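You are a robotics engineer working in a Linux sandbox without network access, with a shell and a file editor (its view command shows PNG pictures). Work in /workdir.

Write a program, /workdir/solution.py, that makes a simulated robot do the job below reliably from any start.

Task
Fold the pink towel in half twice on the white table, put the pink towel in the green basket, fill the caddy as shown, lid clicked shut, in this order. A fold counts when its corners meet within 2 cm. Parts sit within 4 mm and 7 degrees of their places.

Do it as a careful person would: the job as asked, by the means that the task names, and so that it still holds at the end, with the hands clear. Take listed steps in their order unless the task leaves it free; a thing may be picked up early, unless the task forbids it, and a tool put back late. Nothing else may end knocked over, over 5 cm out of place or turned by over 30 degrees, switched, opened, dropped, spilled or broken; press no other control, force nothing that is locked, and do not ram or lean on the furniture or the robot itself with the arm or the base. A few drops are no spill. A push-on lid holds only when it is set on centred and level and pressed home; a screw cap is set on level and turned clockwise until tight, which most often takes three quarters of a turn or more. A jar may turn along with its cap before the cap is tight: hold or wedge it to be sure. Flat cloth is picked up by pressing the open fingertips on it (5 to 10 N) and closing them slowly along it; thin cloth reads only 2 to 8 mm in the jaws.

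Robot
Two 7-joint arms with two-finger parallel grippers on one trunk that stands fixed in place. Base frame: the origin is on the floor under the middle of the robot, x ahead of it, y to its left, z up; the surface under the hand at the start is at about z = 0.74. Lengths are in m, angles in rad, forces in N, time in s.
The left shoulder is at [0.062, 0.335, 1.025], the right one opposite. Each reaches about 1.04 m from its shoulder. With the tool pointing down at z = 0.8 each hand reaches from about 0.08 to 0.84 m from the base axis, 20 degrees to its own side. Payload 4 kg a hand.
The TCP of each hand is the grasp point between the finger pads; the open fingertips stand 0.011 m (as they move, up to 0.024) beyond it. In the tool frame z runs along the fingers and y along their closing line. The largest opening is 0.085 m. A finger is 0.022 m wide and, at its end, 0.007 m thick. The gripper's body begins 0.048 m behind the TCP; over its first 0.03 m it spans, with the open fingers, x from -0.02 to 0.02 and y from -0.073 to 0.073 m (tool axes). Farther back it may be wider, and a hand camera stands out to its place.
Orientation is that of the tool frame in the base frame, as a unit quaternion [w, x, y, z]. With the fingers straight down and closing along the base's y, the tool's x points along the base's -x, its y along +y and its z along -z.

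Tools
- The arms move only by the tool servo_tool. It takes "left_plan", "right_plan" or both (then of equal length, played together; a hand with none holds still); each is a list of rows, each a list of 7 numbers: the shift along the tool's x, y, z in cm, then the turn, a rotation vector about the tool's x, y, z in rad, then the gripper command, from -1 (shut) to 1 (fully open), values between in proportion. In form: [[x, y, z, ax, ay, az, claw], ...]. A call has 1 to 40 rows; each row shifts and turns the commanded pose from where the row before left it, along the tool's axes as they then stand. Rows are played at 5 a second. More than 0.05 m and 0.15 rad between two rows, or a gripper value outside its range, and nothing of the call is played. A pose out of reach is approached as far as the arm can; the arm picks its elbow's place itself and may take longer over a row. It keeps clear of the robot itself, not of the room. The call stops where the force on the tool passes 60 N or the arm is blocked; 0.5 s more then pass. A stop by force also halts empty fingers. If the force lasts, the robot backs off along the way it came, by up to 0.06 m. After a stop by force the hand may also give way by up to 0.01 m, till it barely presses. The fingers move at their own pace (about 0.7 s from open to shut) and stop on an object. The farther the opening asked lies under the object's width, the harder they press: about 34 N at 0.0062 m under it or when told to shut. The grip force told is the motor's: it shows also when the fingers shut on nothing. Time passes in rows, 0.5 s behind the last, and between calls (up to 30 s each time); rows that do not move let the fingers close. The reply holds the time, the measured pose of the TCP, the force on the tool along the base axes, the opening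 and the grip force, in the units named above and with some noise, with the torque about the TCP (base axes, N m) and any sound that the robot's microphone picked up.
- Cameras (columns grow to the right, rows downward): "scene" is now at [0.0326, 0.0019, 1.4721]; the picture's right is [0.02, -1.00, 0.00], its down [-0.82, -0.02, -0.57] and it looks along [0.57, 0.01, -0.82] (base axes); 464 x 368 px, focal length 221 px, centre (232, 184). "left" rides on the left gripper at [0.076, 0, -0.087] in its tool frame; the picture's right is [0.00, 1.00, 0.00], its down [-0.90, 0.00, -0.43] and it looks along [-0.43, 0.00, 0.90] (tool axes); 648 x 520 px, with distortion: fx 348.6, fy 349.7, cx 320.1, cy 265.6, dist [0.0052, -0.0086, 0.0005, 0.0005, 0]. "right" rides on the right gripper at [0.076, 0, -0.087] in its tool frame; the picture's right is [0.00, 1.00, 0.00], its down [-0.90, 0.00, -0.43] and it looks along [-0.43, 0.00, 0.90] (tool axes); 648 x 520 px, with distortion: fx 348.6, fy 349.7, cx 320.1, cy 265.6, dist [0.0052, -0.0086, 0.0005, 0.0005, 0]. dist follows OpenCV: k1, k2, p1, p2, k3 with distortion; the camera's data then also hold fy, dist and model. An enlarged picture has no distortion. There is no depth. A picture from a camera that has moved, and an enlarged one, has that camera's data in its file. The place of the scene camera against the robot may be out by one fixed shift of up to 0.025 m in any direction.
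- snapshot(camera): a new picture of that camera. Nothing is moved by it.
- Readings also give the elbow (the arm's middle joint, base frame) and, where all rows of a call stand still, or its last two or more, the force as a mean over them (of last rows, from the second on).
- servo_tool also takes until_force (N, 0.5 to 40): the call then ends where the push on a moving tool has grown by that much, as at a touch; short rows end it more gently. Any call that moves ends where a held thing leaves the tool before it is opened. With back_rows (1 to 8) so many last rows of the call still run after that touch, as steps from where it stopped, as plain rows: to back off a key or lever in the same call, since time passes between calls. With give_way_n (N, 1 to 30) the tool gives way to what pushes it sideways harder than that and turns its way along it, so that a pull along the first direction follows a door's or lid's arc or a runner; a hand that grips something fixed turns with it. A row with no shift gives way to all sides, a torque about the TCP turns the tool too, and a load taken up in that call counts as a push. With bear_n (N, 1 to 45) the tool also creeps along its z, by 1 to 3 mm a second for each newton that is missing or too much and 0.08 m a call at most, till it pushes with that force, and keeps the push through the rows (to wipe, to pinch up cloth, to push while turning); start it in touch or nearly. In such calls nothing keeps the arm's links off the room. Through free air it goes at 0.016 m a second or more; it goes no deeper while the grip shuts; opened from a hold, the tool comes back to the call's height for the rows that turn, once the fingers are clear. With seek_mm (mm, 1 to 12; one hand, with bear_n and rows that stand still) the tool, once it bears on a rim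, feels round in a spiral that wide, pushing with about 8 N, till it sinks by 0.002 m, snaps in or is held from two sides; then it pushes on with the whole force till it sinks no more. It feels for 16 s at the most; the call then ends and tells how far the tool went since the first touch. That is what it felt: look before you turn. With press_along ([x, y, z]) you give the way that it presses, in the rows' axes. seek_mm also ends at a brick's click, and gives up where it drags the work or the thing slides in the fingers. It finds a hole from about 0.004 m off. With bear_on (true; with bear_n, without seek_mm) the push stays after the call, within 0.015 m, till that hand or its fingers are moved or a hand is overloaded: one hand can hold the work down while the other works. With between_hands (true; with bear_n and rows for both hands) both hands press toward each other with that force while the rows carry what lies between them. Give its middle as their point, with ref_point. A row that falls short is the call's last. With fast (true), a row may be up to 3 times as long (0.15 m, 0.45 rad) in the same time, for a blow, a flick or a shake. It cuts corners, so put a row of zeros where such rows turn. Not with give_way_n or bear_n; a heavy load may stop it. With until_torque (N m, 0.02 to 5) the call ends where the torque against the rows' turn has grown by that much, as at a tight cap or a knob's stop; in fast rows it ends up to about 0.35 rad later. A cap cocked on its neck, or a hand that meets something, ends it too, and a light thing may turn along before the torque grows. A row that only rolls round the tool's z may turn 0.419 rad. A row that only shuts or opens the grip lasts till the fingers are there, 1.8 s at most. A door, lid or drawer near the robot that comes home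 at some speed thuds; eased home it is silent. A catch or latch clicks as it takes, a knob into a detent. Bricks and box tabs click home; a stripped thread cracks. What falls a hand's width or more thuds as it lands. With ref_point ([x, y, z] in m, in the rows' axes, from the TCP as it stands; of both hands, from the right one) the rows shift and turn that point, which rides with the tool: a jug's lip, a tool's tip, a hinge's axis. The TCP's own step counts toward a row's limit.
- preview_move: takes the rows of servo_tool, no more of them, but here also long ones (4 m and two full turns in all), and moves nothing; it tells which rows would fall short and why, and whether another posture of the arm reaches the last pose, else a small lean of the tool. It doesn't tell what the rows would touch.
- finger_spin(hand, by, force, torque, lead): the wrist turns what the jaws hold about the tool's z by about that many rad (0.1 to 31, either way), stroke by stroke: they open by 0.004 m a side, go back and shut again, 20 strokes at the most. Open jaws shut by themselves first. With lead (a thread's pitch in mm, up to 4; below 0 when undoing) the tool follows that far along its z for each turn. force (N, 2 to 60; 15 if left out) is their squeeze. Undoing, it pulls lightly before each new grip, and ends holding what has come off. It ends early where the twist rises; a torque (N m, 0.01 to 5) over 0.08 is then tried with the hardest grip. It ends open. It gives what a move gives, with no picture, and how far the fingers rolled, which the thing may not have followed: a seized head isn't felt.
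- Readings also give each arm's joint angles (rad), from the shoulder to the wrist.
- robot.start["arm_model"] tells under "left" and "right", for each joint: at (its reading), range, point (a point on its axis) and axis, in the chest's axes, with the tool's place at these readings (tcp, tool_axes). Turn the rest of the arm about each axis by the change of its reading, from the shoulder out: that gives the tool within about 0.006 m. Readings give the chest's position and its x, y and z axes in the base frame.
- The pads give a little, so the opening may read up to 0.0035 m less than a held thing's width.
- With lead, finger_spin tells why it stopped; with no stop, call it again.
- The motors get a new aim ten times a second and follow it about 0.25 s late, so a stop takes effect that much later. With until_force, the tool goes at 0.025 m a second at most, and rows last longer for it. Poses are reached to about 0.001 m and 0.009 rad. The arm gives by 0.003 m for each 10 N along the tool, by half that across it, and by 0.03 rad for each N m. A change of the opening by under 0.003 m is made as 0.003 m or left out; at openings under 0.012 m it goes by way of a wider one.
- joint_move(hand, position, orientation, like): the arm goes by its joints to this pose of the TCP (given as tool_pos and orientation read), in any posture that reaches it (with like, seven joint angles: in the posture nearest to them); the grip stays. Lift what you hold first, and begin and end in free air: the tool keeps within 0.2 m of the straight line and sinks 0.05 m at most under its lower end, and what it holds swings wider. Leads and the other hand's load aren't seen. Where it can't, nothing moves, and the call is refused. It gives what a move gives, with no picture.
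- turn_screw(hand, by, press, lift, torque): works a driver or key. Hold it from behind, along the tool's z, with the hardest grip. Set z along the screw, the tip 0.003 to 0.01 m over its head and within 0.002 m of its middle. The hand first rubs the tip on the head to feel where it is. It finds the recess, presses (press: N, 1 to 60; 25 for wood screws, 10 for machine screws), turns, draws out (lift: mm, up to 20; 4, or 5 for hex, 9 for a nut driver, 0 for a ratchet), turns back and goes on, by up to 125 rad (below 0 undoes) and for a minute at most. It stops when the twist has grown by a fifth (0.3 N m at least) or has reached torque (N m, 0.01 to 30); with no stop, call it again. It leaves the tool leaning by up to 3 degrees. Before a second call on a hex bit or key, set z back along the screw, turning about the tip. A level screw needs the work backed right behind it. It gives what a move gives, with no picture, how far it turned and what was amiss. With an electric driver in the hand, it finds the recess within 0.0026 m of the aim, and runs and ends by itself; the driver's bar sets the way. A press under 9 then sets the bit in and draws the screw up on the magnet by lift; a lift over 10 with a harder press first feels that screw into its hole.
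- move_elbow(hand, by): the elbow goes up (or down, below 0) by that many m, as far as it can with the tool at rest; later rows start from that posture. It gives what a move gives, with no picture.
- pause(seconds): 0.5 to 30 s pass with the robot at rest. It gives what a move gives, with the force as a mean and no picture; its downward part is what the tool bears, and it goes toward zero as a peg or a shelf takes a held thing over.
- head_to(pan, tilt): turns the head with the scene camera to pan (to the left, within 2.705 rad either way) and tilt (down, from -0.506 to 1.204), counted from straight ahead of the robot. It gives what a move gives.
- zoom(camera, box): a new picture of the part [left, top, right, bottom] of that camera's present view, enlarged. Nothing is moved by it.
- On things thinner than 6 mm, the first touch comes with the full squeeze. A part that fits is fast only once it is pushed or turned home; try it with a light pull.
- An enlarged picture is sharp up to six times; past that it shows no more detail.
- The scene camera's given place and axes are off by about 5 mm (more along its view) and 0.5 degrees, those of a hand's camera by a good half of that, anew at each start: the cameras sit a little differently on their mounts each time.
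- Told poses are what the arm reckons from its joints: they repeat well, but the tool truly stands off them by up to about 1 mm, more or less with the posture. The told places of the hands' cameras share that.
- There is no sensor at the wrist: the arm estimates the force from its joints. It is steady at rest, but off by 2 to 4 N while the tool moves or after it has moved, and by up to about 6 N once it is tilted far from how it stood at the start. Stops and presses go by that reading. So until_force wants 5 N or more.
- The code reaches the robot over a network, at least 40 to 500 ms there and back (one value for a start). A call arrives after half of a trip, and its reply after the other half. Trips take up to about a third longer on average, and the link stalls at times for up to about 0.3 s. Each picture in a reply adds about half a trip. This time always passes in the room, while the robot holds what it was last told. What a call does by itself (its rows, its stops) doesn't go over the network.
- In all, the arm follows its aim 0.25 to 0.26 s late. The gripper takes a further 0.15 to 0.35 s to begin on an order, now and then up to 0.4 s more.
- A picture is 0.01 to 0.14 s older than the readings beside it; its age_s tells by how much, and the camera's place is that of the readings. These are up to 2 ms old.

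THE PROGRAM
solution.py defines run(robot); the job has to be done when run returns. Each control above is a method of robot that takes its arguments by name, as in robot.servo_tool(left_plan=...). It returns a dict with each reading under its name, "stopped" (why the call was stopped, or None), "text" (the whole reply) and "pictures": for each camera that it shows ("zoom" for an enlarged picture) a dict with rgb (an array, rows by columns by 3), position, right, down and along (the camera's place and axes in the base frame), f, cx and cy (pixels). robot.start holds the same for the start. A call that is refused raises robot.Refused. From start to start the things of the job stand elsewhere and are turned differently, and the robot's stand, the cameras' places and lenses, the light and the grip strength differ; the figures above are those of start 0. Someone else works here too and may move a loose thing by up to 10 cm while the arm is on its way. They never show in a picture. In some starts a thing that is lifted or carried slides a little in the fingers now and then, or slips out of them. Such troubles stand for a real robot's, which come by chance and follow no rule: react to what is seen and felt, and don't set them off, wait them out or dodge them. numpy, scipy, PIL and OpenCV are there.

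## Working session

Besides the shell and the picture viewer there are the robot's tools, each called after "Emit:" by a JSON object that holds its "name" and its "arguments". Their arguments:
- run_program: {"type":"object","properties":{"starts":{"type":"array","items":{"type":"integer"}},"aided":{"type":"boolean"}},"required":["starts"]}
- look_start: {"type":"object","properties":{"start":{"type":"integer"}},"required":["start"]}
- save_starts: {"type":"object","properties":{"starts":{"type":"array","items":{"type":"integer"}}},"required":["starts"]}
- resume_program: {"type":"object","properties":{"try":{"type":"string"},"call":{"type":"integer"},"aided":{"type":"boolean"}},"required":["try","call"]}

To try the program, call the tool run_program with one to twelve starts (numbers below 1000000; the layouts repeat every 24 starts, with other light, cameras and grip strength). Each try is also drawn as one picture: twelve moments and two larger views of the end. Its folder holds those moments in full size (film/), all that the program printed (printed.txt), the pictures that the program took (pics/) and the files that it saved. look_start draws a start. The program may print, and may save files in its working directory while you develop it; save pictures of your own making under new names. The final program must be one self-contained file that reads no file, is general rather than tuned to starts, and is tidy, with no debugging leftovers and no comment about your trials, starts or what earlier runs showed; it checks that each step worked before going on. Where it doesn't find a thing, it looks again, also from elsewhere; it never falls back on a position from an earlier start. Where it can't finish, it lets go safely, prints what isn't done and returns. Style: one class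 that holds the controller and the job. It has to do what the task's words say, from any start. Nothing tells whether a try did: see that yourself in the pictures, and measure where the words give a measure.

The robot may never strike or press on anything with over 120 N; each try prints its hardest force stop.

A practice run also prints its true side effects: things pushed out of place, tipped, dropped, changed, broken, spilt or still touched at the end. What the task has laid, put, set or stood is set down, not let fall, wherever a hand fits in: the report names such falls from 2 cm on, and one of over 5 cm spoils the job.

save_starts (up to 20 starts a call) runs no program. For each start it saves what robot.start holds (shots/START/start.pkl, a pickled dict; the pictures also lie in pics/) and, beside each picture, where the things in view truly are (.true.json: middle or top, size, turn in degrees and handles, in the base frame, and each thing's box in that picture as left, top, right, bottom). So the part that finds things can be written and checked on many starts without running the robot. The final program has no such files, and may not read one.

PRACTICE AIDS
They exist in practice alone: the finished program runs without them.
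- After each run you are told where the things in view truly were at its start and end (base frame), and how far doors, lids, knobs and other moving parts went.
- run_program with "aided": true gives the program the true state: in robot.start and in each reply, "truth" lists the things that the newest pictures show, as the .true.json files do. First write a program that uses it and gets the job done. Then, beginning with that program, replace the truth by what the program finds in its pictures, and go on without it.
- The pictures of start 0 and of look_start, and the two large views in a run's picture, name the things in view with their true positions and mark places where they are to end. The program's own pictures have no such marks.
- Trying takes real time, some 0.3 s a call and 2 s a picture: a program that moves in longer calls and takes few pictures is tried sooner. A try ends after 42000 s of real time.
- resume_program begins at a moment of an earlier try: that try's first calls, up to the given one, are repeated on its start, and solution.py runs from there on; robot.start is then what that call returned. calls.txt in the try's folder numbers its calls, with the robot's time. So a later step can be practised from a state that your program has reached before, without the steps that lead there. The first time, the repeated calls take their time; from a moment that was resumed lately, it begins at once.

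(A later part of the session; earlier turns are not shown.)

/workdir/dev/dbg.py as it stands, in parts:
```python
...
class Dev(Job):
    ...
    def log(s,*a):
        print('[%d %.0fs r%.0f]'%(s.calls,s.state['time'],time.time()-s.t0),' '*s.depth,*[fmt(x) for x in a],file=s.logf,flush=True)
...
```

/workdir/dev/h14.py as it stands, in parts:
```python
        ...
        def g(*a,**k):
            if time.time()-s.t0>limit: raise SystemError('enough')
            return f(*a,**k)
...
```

View /workdir/tmp/m.png

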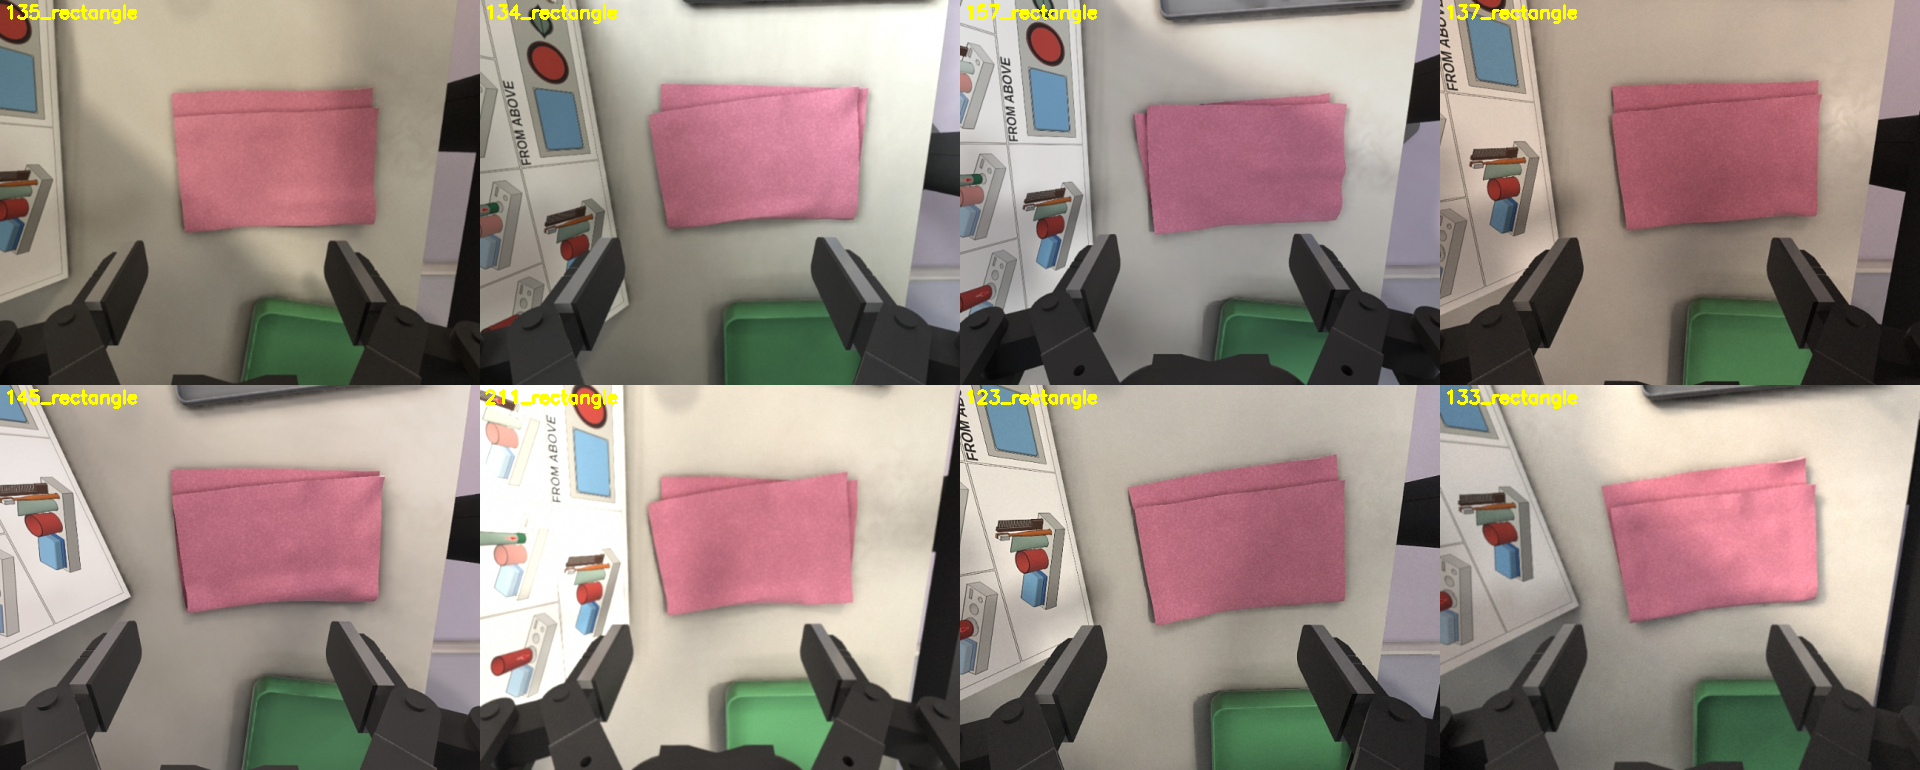

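```bash
cd /workdir; cat > tmp/sn.py <<'E'
import re,glob,sys,numpy as np,math
np.set_printoptions(precision=0,suppress=True,linewidth=200)
V=lambda s:np.array([float(x) for x in s.split()])
def vs(l): return [V(x) for x in re.findall(r'\[([-\d. e]+)\]',l.split(']',1)[1])]
rows1=[];rows2=[]
for f in sorted(sum((glob.glob('runs/%s_*/log.txt'%r) for r in sys.argv[1:]),[])):
    T=None; stage=0; flat=None; rect=None; par=''
    for l in open(f):
        if 'TOWEL' in l: T=np.array(vs(l)[:4])
        if ' rectangle ([' in l: rect=np.array(vs(l)[:4])
        if '## flat' in l: flat=np.array(vs(l)); stage=1; ids=[int(np.argmin(np.linalg.norm(T-c,axis=1))) for c in flat]
        if '## parity' in l: par=l.split()[-1]
        if 'hang_anew' in l: stage=0
        if 'gather' in l and stage in (1,2):
            p=vs(l); gaps=V(re.search(r'gather \((.*?)\)',l)[1])*1000
            if len(p)==2: pin=np.array(p); R=rect
        if '## fold1' in l and stage==1:
            A,D,C,B=flat[:,:2]; e=(D-C)/np.linalg.norm(D-C); n=np.array([e[1],-e[0]]); g=vs(l)
            off=[1000*((q[:2]-C)@n+0.168) for q in pin]; ro=[1000*(q[:2]-R.mean(0))@n for q in pin]
            print('F1',f[5:-8].ljust(12),'par',par,'off L %5.1f R %5.1f'%tuple(off),'(from rect %4.1f %4.1f)'%tuple(ro),'-> %3d %3d'%(g[0][1],g[1][1]),'g %3d %3d'%(g[0][0],g[1][0]),'gaps',gaps,'z',(pin[:,2]-.74)*1000,'len %.0f %.0f w %.0f %.0f'%tuple(1000*math.dist(*x) for x in ((A,D),(B,C),(C,D),(A,B))))
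            stage=2; half=T[ids]
        if '## fold2' in l and stage==2:
            A,D,C,B=half[:,:2]; e=(R[2]-R[1])/np.linalg.norm(R[2]-R[1]); v=vs(l)
            oo=[1000*(q[:2]-(C+D)/2)@e for q in pin]; oi=[1000*(q[:2]-(A+B)/2)@e for q in pin]; ro=[1000*(q[:2]-R.mean(0))@e for q in pin]
            rows2.append('F2 %s outer L %5.1f R %5.1f inner L %5.1f R %5.1f (rect %4.1f %4.1f) -> C-D %s B-A %s  A-D %s B-C %s gaps %s'%(f[5:-8].ljust(12),*oo,*oi,*ro,v[4][:2],v[3][:2],v[1][:2],v[2][:2],gaps)); stage=0
print('\n'.join(rows2))
E
python3 tmp/sn.py 073 078
```

```text
F1 073_start0   par 0 off L   2.5 R   1.3 (from rect  3.5  2.3) ->  -8  -4 g  -1  -3 gaps [4. 4.] z [3. 2.] len 324 337 w 259 246
F1 073_start13  par 2 off L  54.9 R  17.3 (from rect 21.9 -15.7) ->  -6  -6 g  -3  -5 gaps [6. 4.] z [3. 3.] len 272 336 w 245 246
F1 073_start13  par 0 off L   3.8 R   4.3 (from rect  2.6  3.1) ->   9  15 g -12 -14 gaps [6. 4.] z [3. 3.] len 315 336 w 258 235
F1 073_start17  par 2 off L   6.5 R   7.4 (from rect  3.5  4.4) ->  -8   2 g  -6  -8 gaps [4. 6.] z [4. 4.] len 334 335 w 258 248
F1 073_start18  par 0 off L   4.9 R   4.1 (from rect  3.0  2.2) ->  -6  -7 g  -5  -4 gaps [4. 6.] z [3. 4.] len 328 338 w 258 247
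F1 073_start22  par 2 off L   1.7 R   4.6 (from rect  1.6  4.5) ->  -3  -3 g  -4  -4 gaps [4. 4.] z [4. 3.] len 331 337 w 260 250
F1 078_start12  par 2 off L  13.9 R   9.9 (from rect 10.8  6.8) ->  33  19 g  -1  -1 gaps [6. 4.] z [7. 8.] len 328 336 w 257 244
F1 078_start16  par 2 off L  11.6 R   6.0 (from rect  9.3  3.7) ->  37   0 g  17  17 gaps [6. 4.] z [8. 6.] len 329 337 w 259 247
F1 078_start19  par 2 off L  13.5 R  11.6 (from rect  9.5  7.5) ->  25  30 g  -8 -10 gaps [4. 5.] z [7. 7.] len 326 337 w 259 245
F1 078_start19  par 1 off L  12.7 R   9.7 (from rect  8.6  5.6) ->  20  19 g   3   3 gaps [7. 5.] z [6. 8.] len 329 334 w 256 242
F1 078_start2   par 2 off L  13.8 R   8.6 (from rect 11.6  6.3) ->  30  25 g  -4  -7 gaps [4. 4.] z [5. 7.] len 328 337 w 259 250
F1 078_start23  par 2 off L  14.9 R  13.4 (from rect 10.5  9.1) ->  28  31 g -11 -14 gaps [4. 5.] z [5. 9.] len 331 335 w 257 244
F1 078_start3   par 0 off L   9.2 R   5.5 (from rect  8.2  4.4) -> -10  13 g -18 -23 gaps [5. 4.] z [3. 7.] len 321 335 w 256 182
F1 078_start4   par 2 off L  14.7 R   8.6 (from rect 11.3  5.1) ->  31   8 g  -2  -2 gaps [4. 6.] z [7. 7.] len 322 336 w 258 244
F1 078_start5   par 2 off L  12.0 R   5.9 (from rect 12.0  5.9) ->  33  -7 g  18  19 gaps [6. 4.] z [7. 8.] len 324 338 w 259 244
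F2 073_start0   outer L  -1.2 R  -0.8 inner L  -3.9 R  -3.4 (rect  2.0  2.5) -> C-D [-4.  2.] B-A [-6. -4.]  A-D [18. 11.] B-C [16.  5.] gaps [ 9. 10.]
F2 073_start13  outer L   1.0 R   0.4 inner L  -3.9 R  -4.5 (rect  3.3  2.7) -> C-D [-9. -6.] B-A [-28. -18.]  A-D [29. 19.] B-C [10.  7.] gaps [10. 11.]
F2 073_start13  outer L   4.5 R   4.0 inner L  -7.2 R  -7.7 (rect  2.5  1.9) -> C-D [15. 16.] B-A [-4. -5.]  A-D [31. 11.] B-C [ 12. -10.] gaps [11. 12.]
F2 073_start17  outer L   4.6 R   5.2 inner L  -2.6 R  -2.0 (rect  3.4  3.9) -> C-D [3. 4.] B-A [-7. -3.]  A-D [25. 13.] B-C [15.  6.] gaps [ 9. 11.]
F2 073_start18  outer L   2.7 R   2.2 inner L  -2.7 R  -3.2 (rect  2.4  1.9) -> C-D [ 0. -3.] B-A [-2.  1.]  A-D [16.  6.] B-C [14. 10.] gaps [9. 9.]
F2 073_start22  outer L   3.8 R   2.4 inner L  -0.5 R  -1.9 (rect  2.6  1.2) -> C-D [ 2. -2.] B-A [-5. -8.]  A-D [15. 10.] B-C [8. 4.] gaps [10. 10.]
F2 078_start12  outer L   2.9 R   0.4 inner L   3.8 R   1.3 (rect  4.4  1.9) -> C-D [-20.  -5.] B-A [12.  9.]  A-D [  4. -27.] B-C [ 36. -13.] gaps [9. 8.]
F2 078_start16  outer L -11.0 R -13.4 inner L   6.0 R   3.6 (rect  4.4  2.0) -> C-D [-37. -37.] B-A [3. 2.]  A-D [  0. -25.] B-C [40. 14.] gaps [11. 11.]
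F2 078_start19  outer L   6.6 R   6.8 inner L   2.2 R   2.4 (rect  4.2  4.3) -> C-D [-29.  -4.] B-A [-1. -1.]  A-D [ -5. -33.] B-C [ 23. -30.] gaps [8. 6.]
F2 078_start19  outer L  -2.3 R  -4.1 inner L   1.9 R   0.1 (rect  3.1  1.2) -> C-D [-51. -14.] B-A [-3. -4.]  A-D [ 13. -10.] B-C [61.  0.] gaps [10.  8.]
F2 078_start2   outer L   3.6 R   4.9 inner L  -1.2 R   0.0 (rect  3.4  4.7) -> C-D [ 5. -3.] B-A [-7. -4.]  A-D [ 19. -26.] B-C [  7. -27.] gaps [9. 9.]
F2 078_start23  outer L   8.4 R   8.8 inner L   0.3 R   0.8 (rect  5.4  5.8) -> C-D [ 6. 19.] B-A [-10.   6.]  A-D [  4. -30.] B-C [-12. -43.] gaps [9. 7.]
F2 078_start3   outer L  16.4 R  18.3 inner L  -3.8 R  -1.9 (rect  2.8  4.8) -> C-D [32. 23.] B-A [ 2. -7.]  A-D [34. 11.] B-C [  4. -19.] gaps [10.  9.]
F2 078_start4   outer L  -1.5 R  -3.8 inner L  -3.1 R  -5.4 (rect  2.8  0.5) -> C-D [-30. -20.] B-A [-33.   1.]  A-D [ 12. -29.] B-C [ 9. -8.] gaps [12.  8.]
F2 078_start5   outer L  -5.5 R  -3.9 inner L  13.5 R  15.2 (rect  5.0  6.6) -> C-D [-24. -28.] B-A [31. 16.]  A-D [-10. -27.] B-C [45. 17.] gaps [ 9. 12.]
```

```bash
cd /workdir && wc -l src/* && cat src/b2_things.py
```

```text
    76 src/a_head.py
    23 src/b1_view.py
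   147 src/b2_things.py
   299 src/b3_see.py
   139 src/b4_cloth.py
   192 src/c_motion.py
    95 src/d_look.py
   451 src/e_towel.py
   376 src/f_parts.py
    37 src/g_whole.py
     2 src/z_run.py
  1837 total
def loft(rings):
    """Points round a convex body, from rings of (height, half length, half width, corner radius)."""
    angles = np.radians([quarter + step for quarter in (0, 90, 180, 270) for step in (0, 15, 30, 45, 60, 75, 90)])
    signs = np.repeat([[1, 1], [-1, 1], [-1, -1], [1, -1]], 7, axis=0)
    return np.vstack([np.column_stack([signs * [x - r, y - r] + r * np.column_stack([np.cos(angles), np.sin(angles)]),
                                       np.full(len(angles), z)]) for z, x, y, r in rings])


def rounded_box(x, y, height, r):
    edge = [(0, r), (0.3 * r, 0.3 * r), (r, 0)]
    return loft([(z, x - inset, y - inset, r - inset) for rise, inset in edge for z in (rise, height - rise)])


def skin(thing):
    """Points close together all round a thing."""
    return np.vstack([np.linspace(piece, np.roll(piece, -1, 0), 12).reshape(-1, 3) for piece in thing.pieces])


def toppled(part, radius, width):
    """A part that lies on its side, as a thing of its own; upright is the part's pose in that thing's frame."""
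    upright = np.array([-0.055, 0, radius]), np.array([[0.0, 0, 1], [1, 0, 0], [0, 1, 0]])
    pieces = [piece @ upright[1].T + upright[0] for piece in (np.array(part.core), *part.pieces)]
    return SimpleNamespace(**{**vars(part), "core": pieces[0], "pieces": pieces[1:], "upright": upright, "turns": 1,
                              "sweep": 2 * math.pi, "grip": radius / 3, "width": width})


def caddy_edges():
    """The edges of the caddy's top: points, the way from the top over the edge, and whether a hole lies there."""
    found = []
    for middle, half, hole in (((0, 0), CADDY[:2] / 2, 0), (PARTS["dish"].place, (0.0435, 0.0292), 0),
                               (PARTS["comb"].place, (0.0152, 0.0042), 1)):
        for side in (np.array([1, 0]), np.array([0, 1]), np.array([-1, 0]), np.array([0, -1])):
            length = abs(across(side) @ half) - 0.002
            for s in np.linspace(-length, length, int(length / (0.0015 if hole else 0.003)) + 1):
                found.append([*(middle + side * half + s * across(side)), CADDY[2], *(-side if hole else side), hole])
    for key, radius in (("mug", 0.0266), ("tube", 0.0162), ("brush", 0.0081)):
        for angle in np.linspace(0, 2 * math.pi, 14 + int(700 * radius), endpoint=False):
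            found.append([*(PARTS[key].place + radius * way(angle)), CADDY[2], *-way(angle), 1])
    found = np.array(found)
    return found[:, :3], np.column_stack([found[:, 3:5], np.zeros(len(found))]), found[:, 5] > 0


# Colours: the range of hue (degrees) and of saturation.
COLOURS = {"blue": (205, 226, 0.50, 2), "light blue": (172, 217, 0.17, 0.52), "yellow": (38, 66, 0.24, 2),
           "red": (-8, 10, 0.38, 2), "green": (95, 175, 0.22, 2), "brown": (7, 30, 0.22, 0.66),
           "orange": (14, 46, 0.36, 2), "pink": (-42, -7, 0.2, 0.7), "mint": (92, 178, 0.125, 2)}

# The parts in the leaflet's order, each in its own frame with the origin under its foot. pieces: convex bodies;
# core: points inside its coloured portion; cover: the share of its outline that has its colour; turns: the turns that
# leave it the same (0: all); sweep: the range of yaws in which it is looked for; place: where it goes in the caddy's
# frame; rim and seat: the heights over the table at which its foot goes in and comes to rest; grip: the height of the
# fingertips over its foot, and its width there; facing: the camera's heading against it; nestle: if it would keel over
# in its hole, the shift along the caddy's y and the turn about its x with which it is stood against the hole's side.
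PARTS = {
    "dish": SimpleNamespace(
        name="soap dish", colour="blue", cover=1.0, turns=2, sweep=math.pi, place=np.array([-0.0717, 0.0]),
        rim=0.036, seat=0.030, grip=0.0085, width=0.056, facing=0.0, nestle=None,
        pieces=[np.vstack([rounded_box(0.0422, 0.0277, 0.0135, 0.003), loft([(0.0195, 0.0394, 0.0249, 0.001)])])],
        core=[(x, y, 0.012) for x in (-0.036, -0.012, 0.012, 0.036) for y in (-0.022, 0, 0.022)]),
    "soap": SimpleNamespace(
        name="soap", colour="yellow", cover=1.0, turns=2, sweep=math.pi, place=np.array([-0.0717, 0.0]),
        rim=0.0495, seat=0.034, grip=0.0165, width=0.04, facing=0.0, nestle=None,
        pieces=[rounded_box(0.034, 0.02, 0.027, 0.006)],
        core=[(x, y, 0.018) for x in (-0.029, 0, 0.029) for y in (-0.016, 0, 0.016)]),
    "lid": SimpleNamespace(
        name="lid", colour="light blue", cover=1.0, turns=2, sweep=math.pi, place=np.array([-0.0717, 0.0]),
        rim=0.0495, seat=0.044, grip=0.005, width=0.056, facing=0.0, nestle=None,
        pieces=[rounded_box(0.0425, 0.028, 0.023, 0.0035)],
        core=[(x, y, 0.018) for x in (-0.037, -0.012, 0.012, 0.037) for y in (-0.023, 0, 0.023)]),
    "mug": SimpleNamespace(
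        name="mug", colour="red", cover=1.0, turns=0, sweep=0.0, place=np.array([0.0092, 0.0]),
        rim=0.036, seat=0.006, grip=0.055, width=0.056, facing=0.0, nestle=None,
        pieces=[loft([(z, r, r, r) for z, r in ((0, 0.022), (0.003, 0.0245), (0.088, 0.0285))])],
        core=[(*(0.021 * way(k * math.pi / 3)), z) for k in range(6) for z in (0.012, 0.078)]),
    "tube": SimpleNamespace(
        name="toothpaste", colour="mint", cover=0.36, turns=2, sweep=math.pi, place=np.array([0.0642, 0.0]),
        rim=0.036, seat=0.006, grip=0.092, width=0.011, facing=0.0, nestle=None,
        pieces=[loft([(0, 0.0135, 0.0118, 0.011), (0.002, 0.015, 0.0132, 0.0125), (0.022, 0.015, 0.0132, 0.0125),
                      (0.043, 0.016, 0.0122, 0.0122), (0.061, 0.0175, 0.0104, 0.0104), (0.124, 0.0225, 0.001, 0.001)])],
        core=[(*(0.011 * way(k * math.pi / 2)), z) for k in range(4) for z in (0.008, 0.052)]
        + [(x, 0, 0.121) for x in (-0.018, -0.006, 0.006, 0.018)]),
    "comb": SimpleNamespace(
        name="comb", colour="brown", cover=0.8, turns=1, sweep=math.pi, place=np.array([0.103, 0.020]),
        rim=0.036, seat=0.006, grip=0.117, width=0.006, facing=math.pi, nestle=(0.0015, -0.025),
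        pieces=[rounded_box(0.014, 0.003, 0.15, 0.002)],
        core=[(x, 0, z) for x in (-0.01, 0, 0.01) for z in (0.045, 0.08, 0.11, 0.143)]),
    "brush": SimpleNamespace(
        name="toothbrush", colour="orange", cover=0.9, turns=1, sweep=0.0, place=np.array([0.1033, -0.018]),
        rim=0.036, seat=0.006, grip=0.146, width=0.011, facing=math.pi / 2, nestle=(-0.0032, -0.018),
        pieces=[loft([(z, r, r, r) for z, r in ((0, 0.004), (0.004, 0.0065), (0.092, 0.0065), (0.126, 0.0028))]),
                loft([(z, 0.0028, 0.0028, 0.0028) for z in (0.126, 0.151)]),
                rounded_box(0.0054, 0.0028, 0.027, 0.002) + [0, 0, 0.151]],
        core=[(0, 0, z) for z in (0.05, 0.065, 0.08, 0.095, 0.11, 0.13, 0.145)]),
}
LYING = {"lying mug": toppled(PARTS["mug"], 0.026, 0.054), "lying tube": toppled(PARTS["tube"], 0.013, 0.034)}
THINGS = {**PARTS, **LYING, "caddy": SimpleNamespace(name="caddy", turns=2, grip=0.008, width=0.078, facing=0.0,
                                                     pieces=[rounded_box(0.124, 0.039, 0.036, 0.001)])}
TABLE_Z = 0.74
TRAY_Z = 0.744
TRAY = np.array([0.24, 0.30])
DISH_ON_TRAY = np.array([-0.054, -0.095])
RIM_Z = 0.78
CLOTH_Z = 0.744
TOWEL = np.array([0.338, 0.258])
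CADDY = np.array([0.248, 0.078, 0.036])
CADDY_EDGES = caddy_edges()
MOST_LEAN = {"comb": 0.042, "brush": 0.033}

# Ways to take a corner of the towel: how far from its tip, with what opening and how leant the fingers come down,
# how deep and how hard, the height under which they have to get, how far they then ease off, the height at which its
# outline lies, and the range of the gap between the shut fingers.
ACROSS = {"depth": 0.738, "force": 14, "ceiling": 0.77, "ease": 0.0, "level": CLOTH_Z, "gaps": (0.0013, 0.03),
          "leans": {"left": 0.15, "right": 0.15}}
GRABS = {name: SimpleNamespace(**{**ACROSS, **values}) for name, values in {
    "first": {"bite": 0.02, "width": 0.045, "depth": 0.7405, "leans": {"left": 0.0}},
    "top": {"bite": 0.04, "width": 0.036, "depth": 0.744, "force": 6, "ceiling": 0.82, "ease": 0.002,
            "gaps": (0.0013, 0.0062), "leans": {"left": 0.0}},
    "single": {"bite": 0.016, "width": 0.058},
    "one layer": {"bite": 0.0, "width": 0.045, "gaps": (0.002, 0.03)},
    "two layers": {"bite": 0.0, "width": 0.06, "gaps": (0.008, 0.03)},
    "stack": {"bite": 0.055, "width": 0.078, "ceiling": 0.79, "gaps": (0.013, 0.04), "leans": {"left": 0.0}}}.items()}
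LANE_MARGINS = (0.042, 0.022)
LANE_DEPTH = 0.335
HELD_GAP = 0.0013
HANGING_LENGTH = 0.405

# The towel's shapes: the size along x and y; the height of the outline; by what share of its area, and how far inward
# and outward, it may miss a rectangle; how much its near half, which the fingers may have creased, counts.
OPEN = SimpleNamespace(size=TOWEL, level=CLOTH_Z, slack=0.16, play=(-0.014, 0.028), near_weight=0.05)
HALVED = SimpleNamespace(size=np.array([0.261, 0.175]), level=0.747, slack=0.12, play=(-0.014, 0.014), near_weight=1.0)
QUARTERED = SimpleNamespace(size=np.array([0.133, 0.175]), level=0.754, slack=0.18, play=(-0.018, 0.018), near_weight=1.0)

# The folds. aside: how far from the middle the hands pinch; lead and skew: how far the pinch is shifted away from the
# robot and turned, since the halves shift on each other as they are laid down; splay: how far the hands may lean apart;
# hanging: how far the halves hang down; leans: how the fingers point ahead on the way down; end: where in the lane the
# crease comes to lie.
FIRST_FOLD = SimpleNamespace(aside=0.085, grab=GRABS["one layer"], lead=0.0055, skew=-0.018, splay=0.4, hanging=0.155,
                             leans=(1.55, 1.55, 1.55, 1.3, 0.9, 0.7), end=0.08)
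SECOND_FOLD = SimpleNamespace(aside=0.06, grab=GRABS["two layers"], lead=0.001, skew=0.0, splay=0.22, hanging=0.115,
                              leans=(1.55, 1.55, 1.5, 1.3, 1.0, 0.8), end=0.12)
LAYING = (1.48, 1.12), (1.42, 0.97), (0.97, 0.77), (0.58, 0.45), (0.2, 0.13), (0, 0)
LAG_PER_LEAN = 0.0045

# The folded towel's open corner: the height of its middle, and the sides, from its diagonal, from which it is looked at.
STACK_Z = 0.755
GLANCES = (0.0, -0.35, -0.7)
CORNER_PLAY = 0.02
```

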